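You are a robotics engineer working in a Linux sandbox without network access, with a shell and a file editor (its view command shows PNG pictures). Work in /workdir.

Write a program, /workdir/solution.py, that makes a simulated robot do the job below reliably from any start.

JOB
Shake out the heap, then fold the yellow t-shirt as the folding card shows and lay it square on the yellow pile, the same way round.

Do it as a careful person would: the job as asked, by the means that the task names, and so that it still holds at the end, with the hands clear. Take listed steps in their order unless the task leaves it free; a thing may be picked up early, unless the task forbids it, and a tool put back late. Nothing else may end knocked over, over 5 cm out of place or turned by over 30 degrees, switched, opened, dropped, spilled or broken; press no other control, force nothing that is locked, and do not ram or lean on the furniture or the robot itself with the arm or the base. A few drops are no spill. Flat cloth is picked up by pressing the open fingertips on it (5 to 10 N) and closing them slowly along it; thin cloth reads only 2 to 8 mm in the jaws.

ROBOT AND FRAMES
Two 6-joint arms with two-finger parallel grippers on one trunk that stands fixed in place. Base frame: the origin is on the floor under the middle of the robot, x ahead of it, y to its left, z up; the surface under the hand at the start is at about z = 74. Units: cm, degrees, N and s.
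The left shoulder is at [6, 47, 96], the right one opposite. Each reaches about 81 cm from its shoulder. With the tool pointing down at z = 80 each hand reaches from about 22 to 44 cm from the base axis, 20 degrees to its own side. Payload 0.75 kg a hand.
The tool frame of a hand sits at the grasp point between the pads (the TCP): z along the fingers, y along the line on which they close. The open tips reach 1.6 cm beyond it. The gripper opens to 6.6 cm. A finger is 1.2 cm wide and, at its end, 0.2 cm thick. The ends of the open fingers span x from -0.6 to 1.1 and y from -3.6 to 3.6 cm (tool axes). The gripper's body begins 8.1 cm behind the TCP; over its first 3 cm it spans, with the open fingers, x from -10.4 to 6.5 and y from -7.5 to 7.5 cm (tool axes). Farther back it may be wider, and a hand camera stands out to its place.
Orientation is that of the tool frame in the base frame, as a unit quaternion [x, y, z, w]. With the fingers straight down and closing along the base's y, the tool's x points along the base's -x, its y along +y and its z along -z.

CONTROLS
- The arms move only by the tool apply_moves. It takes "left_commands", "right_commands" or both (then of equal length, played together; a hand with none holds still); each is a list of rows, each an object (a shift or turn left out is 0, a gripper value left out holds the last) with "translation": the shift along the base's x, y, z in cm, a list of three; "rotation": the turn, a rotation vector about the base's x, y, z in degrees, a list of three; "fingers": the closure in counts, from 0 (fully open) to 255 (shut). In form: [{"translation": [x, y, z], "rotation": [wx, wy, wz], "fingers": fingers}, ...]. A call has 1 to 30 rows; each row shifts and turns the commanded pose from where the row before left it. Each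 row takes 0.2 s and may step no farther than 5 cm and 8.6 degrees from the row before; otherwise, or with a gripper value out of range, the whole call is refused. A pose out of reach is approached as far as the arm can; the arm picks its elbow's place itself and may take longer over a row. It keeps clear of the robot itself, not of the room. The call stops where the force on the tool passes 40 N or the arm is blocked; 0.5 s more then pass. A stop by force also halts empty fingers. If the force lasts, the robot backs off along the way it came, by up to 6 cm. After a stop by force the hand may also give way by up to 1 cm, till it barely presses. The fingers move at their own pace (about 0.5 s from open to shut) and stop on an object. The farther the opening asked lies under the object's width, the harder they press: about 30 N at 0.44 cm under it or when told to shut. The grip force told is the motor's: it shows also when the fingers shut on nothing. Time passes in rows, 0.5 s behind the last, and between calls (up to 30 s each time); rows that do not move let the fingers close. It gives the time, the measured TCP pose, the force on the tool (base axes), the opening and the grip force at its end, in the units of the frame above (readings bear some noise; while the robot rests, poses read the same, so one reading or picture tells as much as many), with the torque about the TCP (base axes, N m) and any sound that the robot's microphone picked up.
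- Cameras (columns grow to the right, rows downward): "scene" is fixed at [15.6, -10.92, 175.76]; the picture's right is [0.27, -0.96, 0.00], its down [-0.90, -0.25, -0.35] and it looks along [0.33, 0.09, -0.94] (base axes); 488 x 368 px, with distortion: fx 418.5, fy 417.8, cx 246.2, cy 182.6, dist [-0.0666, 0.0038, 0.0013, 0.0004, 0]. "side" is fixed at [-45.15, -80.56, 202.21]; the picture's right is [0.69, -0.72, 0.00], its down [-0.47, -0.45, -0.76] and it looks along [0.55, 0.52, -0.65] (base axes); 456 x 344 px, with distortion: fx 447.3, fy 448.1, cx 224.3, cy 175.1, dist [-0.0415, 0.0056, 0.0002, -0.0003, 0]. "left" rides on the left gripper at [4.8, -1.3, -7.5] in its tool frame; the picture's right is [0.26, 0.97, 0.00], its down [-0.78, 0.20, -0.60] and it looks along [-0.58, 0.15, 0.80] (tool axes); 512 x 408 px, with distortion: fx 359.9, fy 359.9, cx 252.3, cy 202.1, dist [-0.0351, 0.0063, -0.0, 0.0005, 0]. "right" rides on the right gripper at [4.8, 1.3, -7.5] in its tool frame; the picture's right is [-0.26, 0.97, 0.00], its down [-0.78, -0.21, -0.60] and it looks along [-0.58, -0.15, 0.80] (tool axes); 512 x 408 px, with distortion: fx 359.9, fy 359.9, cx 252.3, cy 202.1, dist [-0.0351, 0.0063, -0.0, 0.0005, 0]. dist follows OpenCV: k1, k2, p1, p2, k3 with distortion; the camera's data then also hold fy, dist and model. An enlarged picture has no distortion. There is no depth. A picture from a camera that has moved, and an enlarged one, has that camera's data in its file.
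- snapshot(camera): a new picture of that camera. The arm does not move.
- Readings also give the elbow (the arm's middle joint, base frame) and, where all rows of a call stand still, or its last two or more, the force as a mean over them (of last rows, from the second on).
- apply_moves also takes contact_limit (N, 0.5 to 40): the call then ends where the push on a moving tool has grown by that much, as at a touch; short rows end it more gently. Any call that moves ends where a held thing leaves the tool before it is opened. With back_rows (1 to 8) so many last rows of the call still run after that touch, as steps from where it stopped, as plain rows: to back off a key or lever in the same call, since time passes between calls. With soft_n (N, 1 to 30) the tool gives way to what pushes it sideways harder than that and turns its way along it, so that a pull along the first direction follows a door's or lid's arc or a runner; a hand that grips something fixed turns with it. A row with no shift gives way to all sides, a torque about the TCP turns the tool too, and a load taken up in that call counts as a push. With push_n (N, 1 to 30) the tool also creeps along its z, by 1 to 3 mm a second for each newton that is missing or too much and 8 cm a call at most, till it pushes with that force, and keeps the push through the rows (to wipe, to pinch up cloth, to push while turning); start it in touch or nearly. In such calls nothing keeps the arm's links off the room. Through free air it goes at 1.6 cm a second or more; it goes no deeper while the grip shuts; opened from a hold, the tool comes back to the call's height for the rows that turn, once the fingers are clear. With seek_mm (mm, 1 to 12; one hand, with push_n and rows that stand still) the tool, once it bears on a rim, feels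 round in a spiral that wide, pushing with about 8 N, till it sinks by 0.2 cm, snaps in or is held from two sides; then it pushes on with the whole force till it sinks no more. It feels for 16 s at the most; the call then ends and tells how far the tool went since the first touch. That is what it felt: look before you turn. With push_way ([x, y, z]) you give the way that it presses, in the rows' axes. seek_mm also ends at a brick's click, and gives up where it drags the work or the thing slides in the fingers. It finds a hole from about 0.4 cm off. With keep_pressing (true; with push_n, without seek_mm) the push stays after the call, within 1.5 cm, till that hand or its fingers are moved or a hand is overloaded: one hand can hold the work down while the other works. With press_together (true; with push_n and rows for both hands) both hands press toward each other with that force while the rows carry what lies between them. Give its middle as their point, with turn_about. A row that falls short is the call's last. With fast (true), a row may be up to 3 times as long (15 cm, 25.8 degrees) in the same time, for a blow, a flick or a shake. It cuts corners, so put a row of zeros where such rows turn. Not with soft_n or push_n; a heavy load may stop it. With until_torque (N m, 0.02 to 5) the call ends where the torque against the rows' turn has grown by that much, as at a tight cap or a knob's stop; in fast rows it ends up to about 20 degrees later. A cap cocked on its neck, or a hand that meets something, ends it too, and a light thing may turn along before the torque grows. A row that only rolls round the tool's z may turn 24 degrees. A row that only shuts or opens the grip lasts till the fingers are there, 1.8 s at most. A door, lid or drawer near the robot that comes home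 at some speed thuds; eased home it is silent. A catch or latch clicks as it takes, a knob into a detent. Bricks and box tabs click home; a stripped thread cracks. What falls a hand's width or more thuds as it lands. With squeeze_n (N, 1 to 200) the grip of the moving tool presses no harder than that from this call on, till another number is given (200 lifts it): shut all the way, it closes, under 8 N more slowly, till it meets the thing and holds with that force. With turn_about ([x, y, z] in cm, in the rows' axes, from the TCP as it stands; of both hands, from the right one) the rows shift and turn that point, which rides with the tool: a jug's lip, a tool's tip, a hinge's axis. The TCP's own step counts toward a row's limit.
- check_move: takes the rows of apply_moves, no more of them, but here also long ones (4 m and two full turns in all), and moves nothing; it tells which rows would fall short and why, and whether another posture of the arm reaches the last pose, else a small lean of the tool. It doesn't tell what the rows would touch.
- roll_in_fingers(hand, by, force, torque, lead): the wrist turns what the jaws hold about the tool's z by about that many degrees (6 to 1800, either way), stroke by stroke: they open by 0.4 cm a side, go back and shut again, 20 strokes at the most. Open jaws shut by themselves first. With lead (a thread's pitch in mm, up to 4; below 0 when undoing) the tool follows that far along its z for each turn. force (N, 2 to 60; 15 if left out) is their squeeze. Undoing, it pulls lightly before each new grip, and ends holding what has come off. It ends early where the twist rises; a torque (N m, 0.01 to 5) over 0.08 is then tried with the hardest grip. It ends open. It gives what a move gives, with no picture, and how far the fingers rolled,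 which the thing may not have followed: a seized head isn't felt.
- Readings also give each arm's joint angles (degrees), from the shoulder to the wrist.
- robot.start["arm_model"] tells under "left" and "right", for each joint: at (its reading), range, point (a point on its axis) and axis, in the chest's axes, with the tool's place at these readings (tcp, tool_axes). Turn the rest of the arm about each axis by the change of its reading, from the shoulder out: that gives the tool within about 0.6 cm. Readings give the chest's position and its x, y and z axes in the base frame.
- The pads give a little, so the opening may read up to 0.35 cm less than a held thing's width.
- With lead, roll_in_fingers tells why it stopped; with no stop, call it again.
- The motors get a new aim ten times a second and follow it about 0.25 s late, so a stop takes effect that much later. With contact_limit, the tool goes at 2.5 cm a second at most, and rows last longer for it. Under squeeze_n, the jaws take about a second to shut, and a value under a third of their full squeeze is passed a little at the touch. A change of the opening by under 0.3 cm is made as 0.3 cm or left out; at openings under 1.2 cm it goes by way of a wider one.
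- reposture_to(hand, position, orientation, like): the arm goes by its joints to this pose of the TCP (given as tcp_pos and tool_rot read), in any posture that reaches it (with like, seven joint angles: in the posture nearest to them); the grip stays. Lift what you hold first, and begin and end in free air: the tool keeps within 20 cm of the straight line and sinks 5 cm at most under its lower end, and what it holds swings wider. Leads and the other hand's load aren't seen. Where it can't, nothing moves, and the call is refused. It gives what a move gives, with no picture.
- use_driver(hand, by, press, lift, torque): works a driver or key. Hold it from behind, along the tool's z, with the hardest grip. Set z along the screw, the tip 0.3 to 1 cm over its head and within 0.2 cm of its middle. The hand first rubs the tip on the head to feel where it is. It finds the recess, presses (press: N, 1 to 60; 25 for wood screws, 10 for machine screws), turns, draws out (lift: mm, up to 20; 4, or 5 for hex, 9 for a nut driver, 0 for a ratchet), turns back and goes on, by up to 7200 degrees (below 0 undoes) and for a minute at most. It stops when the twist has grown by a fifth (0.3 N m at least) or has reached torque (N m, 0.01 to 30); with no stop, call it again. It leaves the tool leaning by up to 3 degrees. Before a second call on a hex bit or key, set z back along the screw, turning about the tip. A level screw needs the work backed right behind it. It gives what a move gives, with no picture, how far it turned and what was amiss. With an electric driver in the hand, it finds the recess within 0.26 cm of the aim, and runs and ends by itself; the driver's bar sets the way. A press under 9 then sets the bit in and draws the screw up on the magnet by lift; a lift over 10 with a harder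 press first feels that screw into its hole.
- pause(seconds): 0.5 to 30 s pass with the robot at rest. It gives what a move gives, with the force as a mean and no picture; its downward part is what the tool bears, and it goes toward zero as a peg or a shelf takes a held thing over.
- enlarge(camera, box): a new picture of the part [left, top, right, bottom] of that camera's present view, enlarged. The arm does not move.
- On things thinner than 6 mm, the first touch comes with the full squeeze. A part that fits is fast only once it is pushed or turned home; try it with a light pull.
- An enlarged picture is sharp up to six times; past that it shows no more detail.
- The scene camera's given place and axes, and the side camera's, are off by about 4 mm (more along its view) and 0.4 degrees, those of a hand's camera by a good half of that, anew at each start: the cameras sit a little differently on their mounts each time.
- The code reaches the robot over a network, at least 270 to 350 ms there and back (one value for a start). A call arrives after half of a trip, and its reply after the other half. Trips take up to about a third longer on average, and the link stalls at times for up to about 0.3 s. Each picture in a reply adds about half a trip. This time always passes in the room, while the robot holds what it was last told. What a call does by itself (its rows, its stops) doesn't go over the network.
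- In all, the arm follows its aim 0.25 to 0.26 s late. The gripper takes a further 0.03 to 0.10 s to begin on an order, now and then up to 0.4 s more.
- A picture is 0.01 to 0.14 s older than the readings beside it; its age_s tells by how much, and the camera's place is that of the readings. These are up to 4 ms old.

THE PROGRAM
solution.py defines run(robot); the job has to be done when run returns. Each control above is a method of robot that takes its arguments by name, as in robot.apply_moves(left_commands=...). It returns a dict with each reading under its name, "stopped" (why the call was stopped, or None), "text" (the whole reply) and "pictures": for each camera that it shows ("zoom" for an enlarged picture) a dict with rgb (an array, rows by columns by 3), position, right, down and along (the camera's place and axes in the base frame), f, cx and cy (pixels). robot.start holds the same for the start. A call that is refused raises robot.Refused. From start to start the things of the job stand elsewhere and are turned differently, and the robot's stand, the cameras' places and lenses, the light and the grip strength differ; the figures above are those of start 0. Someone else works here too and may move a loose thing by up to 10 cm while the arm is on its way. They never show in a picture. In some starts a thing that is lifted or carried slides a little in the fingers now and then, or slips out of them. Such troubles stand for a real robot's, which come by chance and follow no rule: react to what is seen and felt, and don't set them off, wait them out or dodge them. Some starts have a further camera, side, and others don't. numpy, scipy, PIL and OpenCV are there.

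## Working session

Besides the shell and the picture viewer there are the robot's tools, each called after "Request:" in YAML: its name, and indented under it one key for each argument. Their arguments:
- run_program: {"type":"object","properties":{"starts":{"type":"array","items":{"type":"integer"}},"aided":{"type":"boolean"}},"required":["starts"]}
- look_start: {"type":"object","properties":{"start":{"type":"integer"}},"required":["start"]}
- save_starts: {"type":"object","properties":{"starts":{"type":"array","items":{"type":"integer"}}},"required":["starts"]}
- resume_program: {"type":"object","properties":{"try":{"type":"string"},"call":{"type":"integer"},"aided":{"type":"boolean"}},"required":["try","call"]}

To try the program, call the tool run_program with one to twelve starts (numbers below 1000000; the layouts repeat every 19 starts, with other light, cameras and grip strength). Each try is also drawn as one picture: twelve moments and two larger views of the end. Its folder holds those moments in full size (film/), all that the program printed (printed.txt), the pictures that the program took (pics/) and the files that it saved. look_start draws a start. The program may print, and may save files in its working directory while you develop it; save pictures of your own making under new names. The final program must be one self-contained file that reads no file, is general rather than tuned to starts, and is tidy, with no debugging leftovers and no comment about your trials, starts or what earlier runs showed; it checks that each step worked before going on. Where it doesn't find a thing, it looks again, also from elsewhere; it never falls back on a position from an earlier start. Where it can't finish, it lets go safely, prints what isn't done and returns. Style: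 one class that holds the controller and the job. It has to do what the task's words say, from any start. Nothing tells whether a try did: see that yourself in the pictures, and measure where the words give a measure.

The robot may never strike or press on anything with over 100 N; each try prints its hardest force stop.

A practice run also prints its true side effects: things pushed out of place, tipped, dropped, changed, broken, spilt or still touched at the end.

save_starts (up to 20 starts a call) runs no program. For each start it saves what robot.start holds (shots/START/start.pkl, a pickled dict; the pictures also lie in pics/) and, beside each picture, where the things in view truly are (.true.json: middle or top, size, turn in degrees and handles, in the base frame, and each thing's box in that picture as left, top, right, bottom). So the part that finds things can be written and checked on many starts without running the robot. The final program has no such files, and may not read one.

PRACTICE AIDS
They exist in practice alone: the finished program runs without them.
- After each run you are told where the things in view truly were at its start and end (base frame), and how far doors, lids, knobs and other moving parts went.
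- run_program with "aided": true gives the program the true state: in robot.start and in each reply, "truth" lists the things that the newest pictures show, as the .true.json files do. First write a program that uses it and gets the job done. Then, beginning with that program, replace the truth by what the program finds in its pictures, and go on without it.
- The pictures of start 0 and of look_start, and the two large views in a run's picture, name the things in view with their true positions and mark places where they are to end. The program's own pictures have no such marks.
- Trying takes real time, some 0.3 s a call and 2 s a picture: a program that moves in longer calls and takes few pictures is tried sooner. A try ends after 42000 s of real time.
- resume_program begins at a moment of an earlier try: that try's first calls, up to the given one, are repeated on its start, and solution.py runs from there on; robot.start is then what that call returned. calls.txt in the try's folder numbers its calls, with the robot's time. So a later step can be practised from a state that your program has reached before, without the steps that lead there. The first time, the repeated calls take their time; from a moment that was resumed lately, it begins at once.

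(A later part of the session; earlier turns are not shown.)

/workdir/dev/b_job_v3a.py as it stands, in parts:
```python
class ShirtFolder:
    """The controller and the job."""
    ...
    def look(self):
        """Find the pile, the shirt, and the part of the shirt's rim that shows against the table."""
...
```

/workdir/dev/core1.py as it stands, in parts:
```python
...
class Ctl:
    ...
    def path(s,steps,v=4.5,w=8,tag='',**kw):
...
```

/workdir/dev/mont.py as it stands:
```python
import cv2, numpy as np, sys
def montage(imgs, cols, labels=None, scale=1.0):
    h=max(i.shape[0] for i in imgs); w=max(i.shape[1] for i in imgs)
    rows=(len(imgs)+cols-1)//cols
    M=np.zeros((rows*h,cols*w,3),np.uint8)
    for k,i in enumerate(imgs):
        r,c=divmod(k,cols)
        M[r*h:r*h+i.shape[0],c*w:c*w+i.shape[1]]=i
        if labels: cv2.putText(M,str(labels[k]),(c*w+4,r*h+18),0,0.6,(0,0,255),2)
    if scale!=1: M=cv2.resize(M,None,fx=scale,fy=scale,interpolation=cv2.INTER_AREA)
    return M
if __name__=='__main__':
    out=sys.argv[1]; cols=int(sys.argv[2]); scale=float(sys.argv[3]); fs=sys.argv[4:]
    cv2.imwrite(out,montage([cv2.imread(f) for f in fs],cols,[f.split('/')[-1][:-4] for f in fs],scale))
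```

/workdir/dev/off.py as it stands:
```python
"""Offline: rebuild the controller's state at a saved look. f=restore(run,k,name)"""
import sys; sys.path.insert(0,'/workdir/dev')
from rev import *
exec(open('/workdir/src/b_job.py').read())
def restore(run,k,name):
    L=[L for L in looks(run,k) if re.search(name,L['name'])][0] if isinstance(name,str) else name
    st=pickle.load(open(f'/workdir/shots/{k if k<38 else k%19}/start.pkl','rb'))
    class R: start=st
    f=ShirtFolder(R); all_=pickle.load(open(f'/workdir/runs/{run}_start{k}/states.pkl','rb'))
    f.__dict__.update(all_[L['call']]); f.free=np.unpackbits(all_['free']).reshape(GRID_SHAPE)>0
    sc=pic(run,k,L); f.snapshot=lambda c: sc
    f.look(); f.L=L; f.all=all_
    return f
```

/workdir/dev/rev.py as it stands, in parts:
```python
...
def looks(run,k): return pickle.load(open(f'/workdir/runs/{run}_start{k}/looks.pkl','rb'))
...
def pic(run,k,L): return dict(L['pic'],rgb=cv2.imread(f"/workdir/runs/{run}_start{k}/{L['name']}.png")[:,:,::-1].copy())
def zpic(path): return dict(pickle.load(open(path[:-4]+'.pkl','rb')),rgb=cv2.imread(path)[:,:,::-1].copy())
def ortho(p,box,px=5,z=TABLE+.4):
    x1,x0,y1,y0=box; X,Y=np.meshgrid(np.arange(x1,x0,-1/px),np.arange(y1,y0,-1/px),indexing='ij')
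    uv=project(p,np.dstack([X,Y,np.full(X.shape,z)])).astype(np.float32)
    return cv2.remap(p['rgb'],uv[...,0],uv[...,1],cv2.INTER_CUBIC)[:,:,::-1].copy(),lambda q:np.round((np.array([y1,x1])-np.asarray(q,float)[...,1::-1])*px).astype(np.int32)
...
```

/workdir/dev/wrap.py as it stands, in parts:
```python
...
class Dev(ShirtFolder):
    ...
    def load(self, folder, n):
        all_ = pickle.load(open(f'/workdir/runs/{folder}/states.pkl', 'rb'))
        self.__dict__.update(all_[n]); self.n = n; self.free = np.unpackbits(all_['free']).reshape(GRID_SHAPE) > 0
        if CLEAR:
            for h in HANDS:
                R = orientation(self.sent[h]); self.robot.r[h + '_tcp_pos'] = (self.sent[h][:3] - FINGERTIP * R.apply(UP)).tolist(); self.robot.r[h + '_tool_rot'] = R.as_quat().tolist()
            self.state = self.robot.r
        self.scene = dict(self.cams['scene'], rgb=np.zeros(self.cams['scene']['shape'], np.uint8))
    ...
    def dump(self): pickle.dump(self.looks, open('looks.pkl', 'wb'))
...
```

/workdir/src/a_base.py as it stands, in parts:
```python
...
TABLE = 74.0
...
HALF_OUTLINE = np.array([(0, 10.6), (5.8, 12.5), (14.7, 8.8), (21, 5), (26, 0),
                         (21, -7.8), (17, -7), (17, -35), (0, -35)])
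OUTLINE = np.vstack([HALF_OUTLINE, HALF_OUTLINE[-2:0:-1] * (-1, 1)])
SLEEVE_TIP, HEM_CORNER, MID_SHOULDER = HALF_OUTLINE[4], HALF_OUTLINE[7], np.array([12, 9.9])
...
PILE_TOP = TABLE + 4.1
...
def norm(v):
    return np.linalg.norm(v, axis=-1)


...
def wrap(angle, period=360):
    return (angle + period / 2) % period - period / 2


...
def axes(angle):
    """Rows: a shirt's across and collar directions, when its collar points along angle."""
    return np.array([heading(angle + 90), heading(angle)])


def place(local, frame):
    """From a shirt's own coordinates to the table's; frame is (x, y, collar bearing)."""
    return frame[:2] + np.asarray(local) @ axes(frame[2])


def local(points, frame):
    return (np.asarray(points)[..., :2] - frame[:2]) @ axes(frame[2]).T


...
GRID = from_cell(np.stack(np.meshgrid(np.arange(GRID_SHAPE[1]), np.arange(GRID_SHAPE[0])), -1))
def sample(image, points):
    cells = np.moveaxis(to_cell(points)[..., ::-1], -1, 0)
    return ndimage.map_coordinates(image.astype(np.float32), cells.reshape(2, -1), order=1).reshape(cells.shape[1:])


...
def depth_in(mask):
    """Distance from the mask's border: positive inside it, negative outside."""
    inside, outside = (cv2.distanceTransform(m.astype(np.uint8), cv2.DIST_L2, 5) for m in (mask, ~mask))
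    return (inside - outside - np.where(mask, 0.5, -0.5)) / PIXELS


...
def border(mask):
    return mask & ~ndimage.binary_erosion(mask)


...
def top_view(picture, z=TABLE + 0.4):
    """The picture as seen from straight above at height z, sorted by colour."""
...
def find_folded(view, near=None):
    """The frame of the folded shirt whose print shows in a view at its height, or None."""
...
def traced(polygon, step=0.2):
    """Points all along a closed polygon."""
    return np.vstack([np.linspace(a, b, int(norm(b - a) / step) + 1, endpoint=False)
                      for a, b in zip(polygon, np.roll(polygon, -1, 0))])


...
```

View /workdir/tmp/a.png

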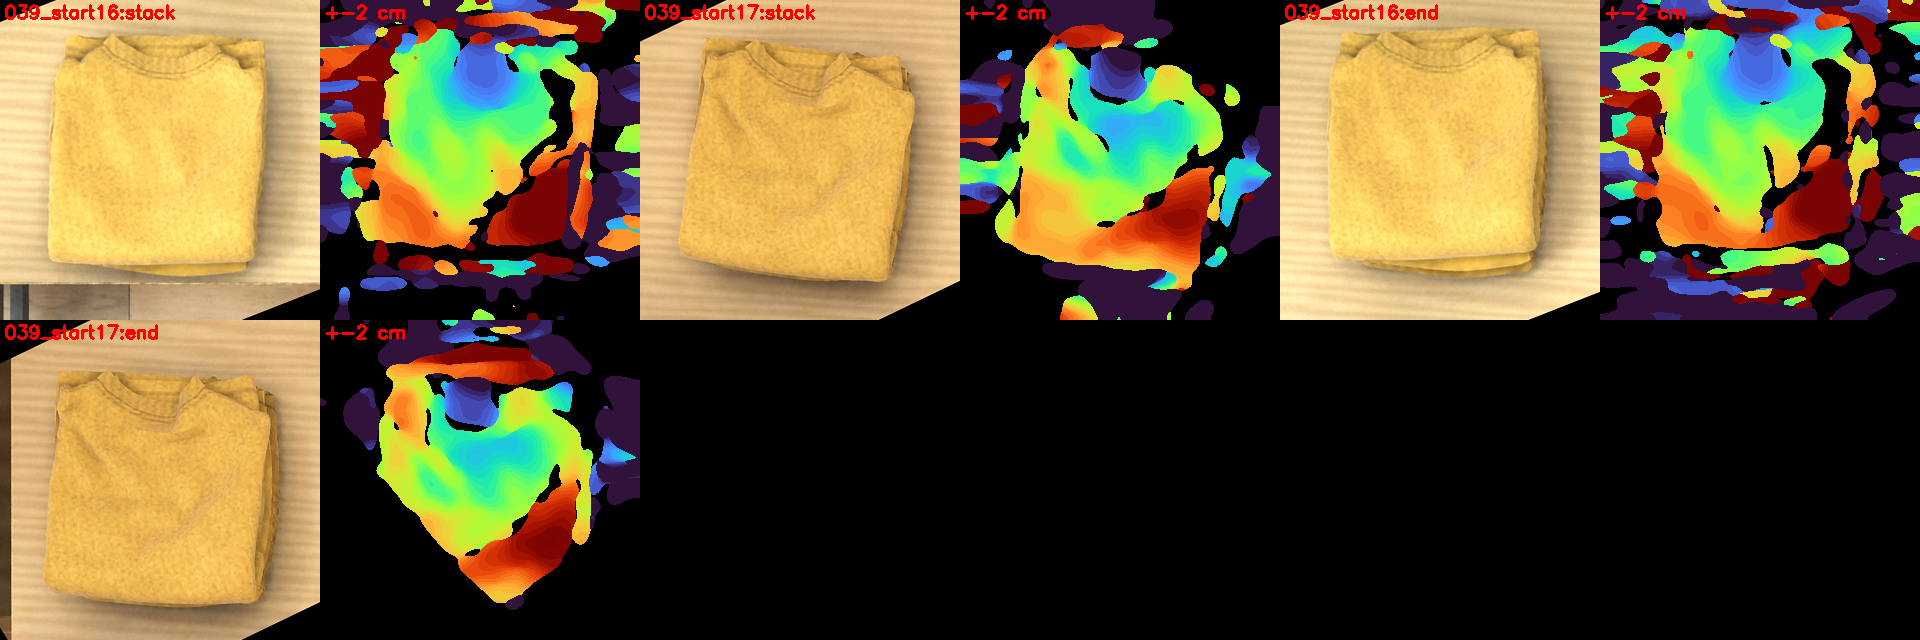

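```bash
cd /workdir; cat > tmp/sl.py <<'E'
import sys; sys.path.insert(0,'/workdir/dev')
from off import *
import time
SLEEVE=traced(np.vstack([HALF_OUTLINE[1:7],(17,-13)]),1.0)
SLEEVE=SLEEVE[:np.flatnonzero((SLEEVE==(17,-13)).all(1))[0]+1][3:]
def find_sleeves(shirt):
    depth=depth_in(shirt); tips=GRID[border(shirt)][::3]; found=[]
    angles=np.arange(0,360,4.0)
    for side in (1,-1):
        shapes=np.array([(SLEEVE-SLEEVE_TIP)*(side,1)@axes(a) for a in angles])
        misfit=np.minimum(abs(sample(depth,tips[:,None,None]+shapes)),2.5).mean(-1)
        inside=np.array([(-8*side,1)@axes(a) for a in angles])
        misfit+= sample(depth,tips[:,None]+inside)<2
        i,j=np.unravel_index(misfit.argmin(),misfit.shape)
        found.append((misfit[i,j],side,tips[i],angles[j]))
    return sorted(found,key=lambda s:s[0])
if __name__=='__main__':
    rows=[]
    for d in sorted(glob.glob('/workdir/runs/0*')):
        run,k=os.path.basename(d).split('_start')
        if not os.path.exists(d+'/looks.pkl') or int(run)<12: continue
        for L in looks(run,k):
            if not L.get('T') or 'rim' not in L: continue
            if run=='039' and 'turn_over' in L['name'] and L['held']: continue
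            class R: start=pickle.load(open('/workdir/shots/0/start.pkl','rb'))
            f=ShirtFolder(R); sc=pic(run,k,L); f.snapshot=lambda c: sc; f.pile=L['pile']; f.held={'left'}; f.look()
            if f.shirt.sum()<2500: continue
            t=time.time()
            for m,side,tip,a in find_sleeves(f.shirt):
                e=norm(np.array(L['T']['own_corners'])[2:,:2]-tip).min()
                rows.append((run,k,L['name'],m,side,tip,a,e))
    pickle.dump(rows,open('/workdir/tmp/sl.pkl','wb')); print(len(rows),time.time()-t)
E
time python tmp/sl.py; python - <<'E'
import pickle,numpy as np
rows=pickle.load(open('/workdir/tmp/sl.pkl','rb'))
m=np.array([r[3] for r in rows]); e=np.array([r[7] for r in rows])
for lo,hi in zip(np.arange(0,1,.05),np.arange(.05,1.05,.05)):
    s=(m>=lo)&(m<hi); print(round(lo,2),'true',(s&(e<4)).sum(),'false',(s&(e>=4)).sum())
for r in sorted(rows,key=lambda r:r[3]):
    if r[7]>=4 and r[3]<.55: print(r[:3],round(r[3],2),r[4],r[5].round(),r[6],round(r[7],1))
print('drapes')
for r in rows:
    if 'drape' in r[2] and r[0]=='039': print(r[:3],round(r[3],2),r[4],r[5].round(),r[6],round(r[7],1))
E
```

```text
1136 0.08444333076477051
0.0 true 0 false 0
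0.05 true 0 false 0
0.1 true 0 false 0
0.15 true 7 false 0
0.2 true 20 false 0
0.25 true 48 false 1
0.3 true 35 false 2
0.35 true 29 false 4
0.4 true 21 false 6
0.45 true 12 false 14
0.5 true 10 false 37
0.55 true 20 false 102
0.6 true 16 false 126
0.65 true 16 false 126
0.7 true 17 false 90
0.75 true 18 false 102
0.8 true 23 false 78
0.85 true 14 false 58
0.9 true 5 false 35
0.95 true 2 false 15
('013', '15', 'v14_fold_near_side') 0.28 1 [ 33. -30.] 148.0 8.1
('026', '3', 'v03_start') 0.33 -1 [45.  3.] 116.0 14.9
('013', '5', 'v06_lay_face_down') 0.35 1 [ 65. -10.] 284.0 4.3
('013', '15', 'v16_fold_far_side') 0.35 1 [ 34. -31.] 152.0 7.6
('026', '3', 'v03_start') 0.36 1 [25.  5.] 52.0 15.2
('013', '5', 'v05_lay_face_down') 0.36 1 [ 65. -10.] 284.0 4.3
('013', '1', 'v04_hang_and_drape') 0.4 1 [50.  3.] 328.0 20.5
('012', '14', 'v10_hang_and_drape') 0.4 -1 [30. -2.] 212.0 25.0
('013', '15', 'v19_fold_hem') 0.4 1 [ 34. -28.] 164.0 7.9
('013', '15', 'v09_hang_and_drape') 0.41 -1 [23.  5.] 208.0 24.5
('039', '17', 'v08_fold_far_side') 0.42 -1 [32.  6.] 212.0 39.7
('013', '15', 'v16_fold_far_side') 0.45 -1 [34. 10.] 208.0 34.6
('013', '0', 'v11_fold_near_side') 0.45 -1 [ 51. -37.] 336.0 17.2
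('013', '3', 'v11_fold_near_side') 0.45 1 [56.  3.] 328.0 32.9
('013', '5', 'v11_fold_near_side') 0.47 1 [ 36. -25.] 156.0 5.6
('039', '12', 'v10_fold_far_side') 0.47 1 [49. 15.] 328.0 39.4
('012', '2', 'v04_hang_and_drape') 0.48 -1 [27. -5.] 212.0 24.1
('039', '5', 'v15_turn_over') 0.48 1 [31. 11.] 40.0 43.0
('039', '16', 'v09_fold_far_side') 0.48 -1 [30.  8.] 212.0 38.6
('039', '12', 'v09_fold_far_side') 0.48 -1 [32. 12.] 208.0 36.5
('013', '26', 'v11_fold_far_side') 0.49 1 [56. 10.] 324.0 23.4
('012', '26', 'v10_fold_hem') 0.49 1 [30. -1.] 152.0 17.5
('013', '26', 'v10_fold_near_side') 0.5 1 [37. 25.] 40.0 36.1
('023', '3', 'v02_start') 0.5 -1 [27.  7.] 212.0 37.2
('012', '11', 'v12_fold_far_side') 0.5 -1 [28.  6.] 220.0 36.7
('039', '11', 'v16_hang_and_drape') 0.5 -1 [ 49. -21.] 80.0 10.7
('039', '8', 'v07_turn_over') 0.5 1 [62. -3.] 304.0 29.1
('013', '1', 'v14_lay_face_down') 0.5 1 [ 56. -36.] 232.0 30.4
('012', '26', 'v11_fold_hem') 0.5 1 [30. -1.] 152.0 17.5
('013', '3', 'v14_fold_far_side') 0.51 -1 [33.  7.] 208.0 33.7
('013', '15', 'v19_fold_hem') 0.51 -1 [ 34. -28.] 328.0 8.5
('012', '26', 'v09_fold_hem') 0.51 1 [30. -1.] 152.0 18.1
('013', '0', 'v18_slide_pile') 0.52 1 [26. -2.] 52.0 13.8
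('013', '0', 'v17_fold_hem') 0.52 1 [26. -2.] 52.0 13.8
('012', '3', 'v06_hang_and_trail') 0.52 -1 [42.  5.] 176.0 4.3
('039', '8', 'v13_turn_over') 0.52 1 [30.  4.] 56.0 38.3
('039', '5', 'v22_turn_over') 0.52 1 [30. 12.] 68.0 37.6
('039', '2', 'v14_fetch_pile') 0.53 1 [28. 10.] 56.0 16.1
('013', '6', 'v12_fold_far_side') 0.53 1 [ 32. -21.] 144.0 11.8
('012', '26', 'v03_take_loose_corner') 0.53 -1 [30. -0.] 228.0 12.1
('013', '2', 'v13_fold_far_side') 0.53 1 [ 51. -35.] 220.0 12.3
('012', '26', 'v08_fold_far_side') 0.53 -1 [27. 17.] 224.0 33.6
('012', '1', 'v11_lay_face_down') 0.53 -1 [54.  2.] 124.0 30.2
('012', '26', 'v12_fold_hem') 0.53 1 [30. -1.] 152.0 17.7
('039', '1', 'v19_turn_over') 0.53 -1 [55. -1.] 112.0 29.9
('013', '3', 'v12_fold_near_side') 0.53 1 [33.  7.] 44.0 38.6
('026', '3', 'v04_start') 0.53 1 [ 25. -17.] 144.0 12.2
('013', '6', 'v15_start') 0.53 -1 [32.  3.] 212.0 18.5
('013', '26', 'v03_take_loose_corner') 0.53 -1 [31.  0.] 224.0 11.3
('039', '2', 'v15_take_loose_corner') 0.54 1 [28. 10.] 56.0 16.0
('013', '1', 'v08_lay_face_down') 0.54 1 [ 68. -13.] 288.0 18.9
('013', '11', 'v14_fold_far_side') 0.54 -1 [ 48. -35.] 32.0 15.0
('039', '5', 'v11_turn_over') 0.54 1 [30. 10.] 48.0 43.6
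('013', '8', 'v10_fold_far_side') 0.54 1 [ 37. -27.] 156.0 12.2
('030', '3', 'v02_start') 0.55 -1 [ 61. -12.] 52.0 16.1
('013', '26', 'v03_take_loose_corner') 0.55 1 [31.  1.] 52.0 11.2
('029', '3', 'v01_start') 0.55 1 [51.  9.] 320.0 16.6
('013', '5', 'v13_fold_far_side') 0.55 -1 [ 27. -22.] 312.0 6.4
('039', '8', 'v07_turn_over') 0.55 -1 [31.  4.] 212.0 40.8
('039', '5', 'v15_turn_over') 0.55 -1 [31. 11.] 212.0 43.0
('013', '1', 'v16_lay_face_down') 0.55 -1 [ 55. -35.] 40.0 34.8
('039', '3', 'v15_turn_over') 0.55 -1 [54.  3.] 116.0 29.2
('013', '1', 'v14_lay_face_down') 0.55 -1 [ 55. -36.] 36.0 29.9
('013', '1', 'v12_hang_and_trail') 0.55 1 [49.  2.] 320.0 10.0
drapes
('039', '1', 'v04_hang_and_drape') 0.28 1 [53. -9.] 316.0 0.9
('039', '1', 'v04_hang_and_drape') 0.7 -1 [ 54. -10.] 116.0 0.4
('039', '11', 'v04_hang_and_drape') 0.3 1 [ 48. -12.] 308.0 1.0
('039', '11', 'v04_hang_and_drape') 0.78 -1 [26. -8.] 212.0 22.6
('039', '11', 'v16_hang_and_drape') 0.5 -1 [ 49. -21.] 80.0 10.7
('039', '11', 'v16_hang_and_drape') 0.8 1 [ 49. -20.] 276.0 11.1
('039', '11', 'v18_hang_and_drape') 0.19 -1 [ 54. -31.] 40.0 1.7
('039', '11', 'v18_hang_and_drape') 0.76 1 [ 55. -30.] 240.0 0.7
('039', '12', 'v05_hang_and_drape') 0.3 1 [50.  4.] 308.0 1.3
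('039', '12', 'v05_hang_and_drape') 0.78 -1 [50.  4.] 112.0 1.0
('039', '12', 'v16_hang_and_drape') 0.65 -1 [ 52. -13.] 92.0 20.1
('039', '12', 'v16_hang_and_drape') 0.67 1 [ 51. -12.] 292.0 20.1
('039', '16', 'v05_hang_and_drape') 0.26 1 [55. -2.] 308.0 1.2
('039', '16', 'v05_hang_and_drape') 0.69 -1 [ 27. -36.] 332.0 3.5
('039', '17', 'v04_hang_and_drape') 0.29 1 [47. -8.] 304.0 1.9
('039', '17', 'v04_hang_and_drape') 0.78 -1 [47. -8.] 108.0 1.9
('039', '2', 'v04_hang_and_drape') 0.28 1 [ 51. -12.] 304.0 0.9
('039', '2', 'v04_hang_and_drape') 0.7 -1 [26. -6.] 208.0 26.0
('039', '2', 'v17_hang_and_drape') 0.61 1 [ 48. -17.] 292.0 11.9
('039', '2', 'v17_hang_and_drape') 0.72 -1 [ 48. -18.] 92.0 11.8
('039', '2', 'v19_hang_and_drape') 0.21 -1 [ 52. -29.] 40.0 1.6
('039', '2', 'v19_hang_and_drape') 0.72 1 [ 23. -33.] 148.0 30.4
('039', '26', 'v05_hang_and_drape') 0.77 1 [44. -1.] 284.0 20.9
('039', '26', 'v05_hang_and_drape') 0.83 -1 [28.  5.] 216.0 13.8
('039', '26', 'v10_hang_and_drape') 0.25 -1 [ 49. -24.] 32.0 1.9
('039', '26', 'v10_hang_and_drape') 0.65 1 [44. 10.] 344.0 14.6
('039', '3', 'v04_hang_and_drape') 0.29 1 [48. -9.] 308.0 1.4
('039', '3', 'v04_hang_and_drape') 0.86 -1 [48. -8.] 120.0 1.8
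('039', '5', 'v04_hang_and_drape') 0.36 1 [51.  2.] 308.0 2.3
('039', '5', 'v04_hang_and_drape') 0.66 -1 [ 25. -31.] 336.0 3.3
('039', '6', 'v04_hang_and_drape') 0.33 1 [ 52. -10.] 308.0 0.9
('039', '6', 'v04_hang_and_drape') 0.77 -1 [ 30. -42.] 344.0 4.3
('039', '8', 'v04_hang_and_drape') 0.24 1 [44. -8.] 304.0 1.9
('039', '8', 'v04_hang_and_drape') 0.72 -1 [45. -8.] 108.0 1.5
('039', '9', 'v04_hang_and_drape') 0.29 1 [ 54. -15.] 308.0 0.8
('039', '9', 'v04_hang_and_drape') 0.74 -1 [ 30. -11.] 216.0 25.2
real	2m43.438s
user	2m2.626s
sys	0m2.533s
```

```bash
cd /workdir; cat > tmp/t1.py <<'E'
import sys,json; sys.path.insert(0,'/workdir/dev')
from off import *
out=[]
for k in list(range(38))+[45]:
    st=pickle.load(open(f'/workdir/shots/{k}/start.pkl','rb'))
    T=[t for t in json.load(open(f'/workdir/shots/{k}/pics/000_scene.true.json'))['things'] if t['name']=='folded yellow t-shirt']
    p=find_folded(top_view(st['pictures']['scene'],PILE_TOP))
    if p is None or not T: continue
    T=sorted(T,key=lambda t:-t['centre'][2]); fr=np.r_[T[0]['centre'][:2],T[0]['yaw']+90]
    low=np.r_[local(T[1]['centre'],fr),wrap(T[1]['yaw']+90-fr[2])] if len(T)>1 else [np.nan]*3
    out.append(np.r_[local(p,fr),wrap(p[2]-fr[2]),low])
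out=np.array(out); print(len(out),np.nanmedian(out,0).round(2),np.nanstd(out,0).round(2)); print(out.round(1)[:12])
E
python tmp/t1.py
```

```text
15 [ 0.44  0.26 -3.    0.75  1.27 -3.  ] [0.44 0.63 1.75 0.42 0.2  0.5 ]
[[ 0.6  0.5 -2.5  1.1  1.3 -3. ]
 [ 0.6  0.  -3.   1.   1.3 -2. ]
 [ 0.   0.3 -3.  -0.3  1.1 -2. ]
 [ 0.7 -0.5 -1.5  1.   1.4 -3. ]
 [ 0.   0.3 -5.   0.4  1.  -2. ]
 [ 0.6 -0.6 -4.   0.3  0.9 -3. ]
 [ 0.3  1.1  1.5  0.9  1.3 -2. ]
 [ 0.2  0.4 -5.   0.8  1.3 -3. ]
 [ 0.7  1.1 -4.   0.7  0.8 -3. ]
 [ 0.4  0.8 -2.   0.8  1.3 -2. ]
 [-0.4 -1.3 -2.   0.4  0.9 -2. ]
 [ 0.3 -0.1 -3.  -0.3  1.1 -2. ]]
```

```bash
cd /workdir; cat > tmp/t1.py <<'E'
import sys; sys.path.insert(0,'/workdir/dev')
from rev import *
ims=[];lab=[]
for k in (2,6,9,12,16,17):
    Ls=[L for L in looks('039',k) if 'fold_hem' in L['name']]
    fr=Ls[-1]['frame']; box=(55,20,22,-20)
    o,c=ortho(pic('039',k,Ls[-2]),box,9); cv2.polylines(o,[c(place(np.clip(OUTLINE,(-10.1,-12),(10.1,99)),fr))],True,(0,255,0),1); ims.append(o); lab.append(f'{k} held')
    o,c=ortho(zpic(glob.glob(f'runs/039_start{k}/z_hem*scene.png')[0]),box,9,TABLE+1.3); cv2.polylines(o,[c(place(np.clip(OUTLINE,(-10.1,-12),(10.1,99)),fr))],True,(0,255,0),1)
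    for p in Ls[-1]['T']['own_corners'][:2]: cv2.circle(o,tuple(c(p).tolist()),4,(255,0,0),1)
    ims.append(o); lab.append(f'{k} folded')
cv2.imwrite('/workdir/tmp/a.png',montage(ims,4,lab,1))
E
python tmp/t1.py; for k in 2 6 12 16 17; do awk '/needed/{c++} c==1' runs/039_start$k/log.txt | grep -E '^     [lr]' | head -2 | cut -c1-150; done
```

```text
     l [46.6, -7.2, 77.3, 14.0, -28.5, 4.2] err [0.3, 0.8, -0.7] F [-0.5, 2.4, 0.8] w 0.25 q [51, 60, 0, 50, 10, 39, 49]
     r [30.5, -7.8, 80.2, 3.9, 27.8, 188.1] err [-0.4, 0.9, 2.2] F [0.9, 0.7, 1.8] w 0.36 q [50, 23, 0, 116, 43, 21, -175]
     l [46.3, -7.2, 78.0, 13.9, -30.2, -25.3] err [-0.5, 1.4, -0.0] F [-1.5, 0.4, 0.8] w 0.34 q [52, 55, 0, 59, 13, 33, 17]
     r [30.3, -9.6, 78.5, 5.3, 31.0, 6.2] err [-1.1, 0.0, 0.5] F [0.3, 1.3, -0.2] w 0.27 q [50, 23, 0, 121, 65, 16, -17]
     l [47.6, -6.7, 77.9, 16.1, -28.9, 12.2] err [0.3, 1.0, -0.1] F [-0.3, -0.3, 0.8] w 0.43 q [51, 59, 0, 51, 9, 38, 57]
     r [31.5, -9.5, 78.3, 5.7, 30.9, -12.5] err [-0.0, -0.0, 0.3] F [0.2, -0.1, 1.9] w 0.23 q [49, 24, 0, 120, 58, 16, 8]
     l [46.7, -6.9, 77.6, 12.6, -25.9, 8.1] err [0.4, 0.5, -0.4] F [-0.2, 1.1, 1.5] w 0.47 q [51, 59, 0, 51, 10, 43, 53]
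     r [30.9, -9.1, 78.5, 5.5, 30.8, -1.9] err [0.1, -0.4, 0.5] F [0.6, 0.4, 1.1] w 0.41 q [51, 23, 0, 120, 59, 16, -2]
     l [46.3, -7.0, 77.9, 14.3, -28.8, 5.0] err [0.0, 0.6, -0.1] F [0.0, 0.2, 0.6] w 0.36 q [52, 59, 0, 50, 9, 40, 52]
     r [31.0, -7.4, 78.4, 5.2, 30.5, -0.8] err [-0.1, -0.2, 0.4] F [-0.1, 0.1, 0.2] w 0.32 q [48, 26, 0, 117, 62, 19, -8]
```

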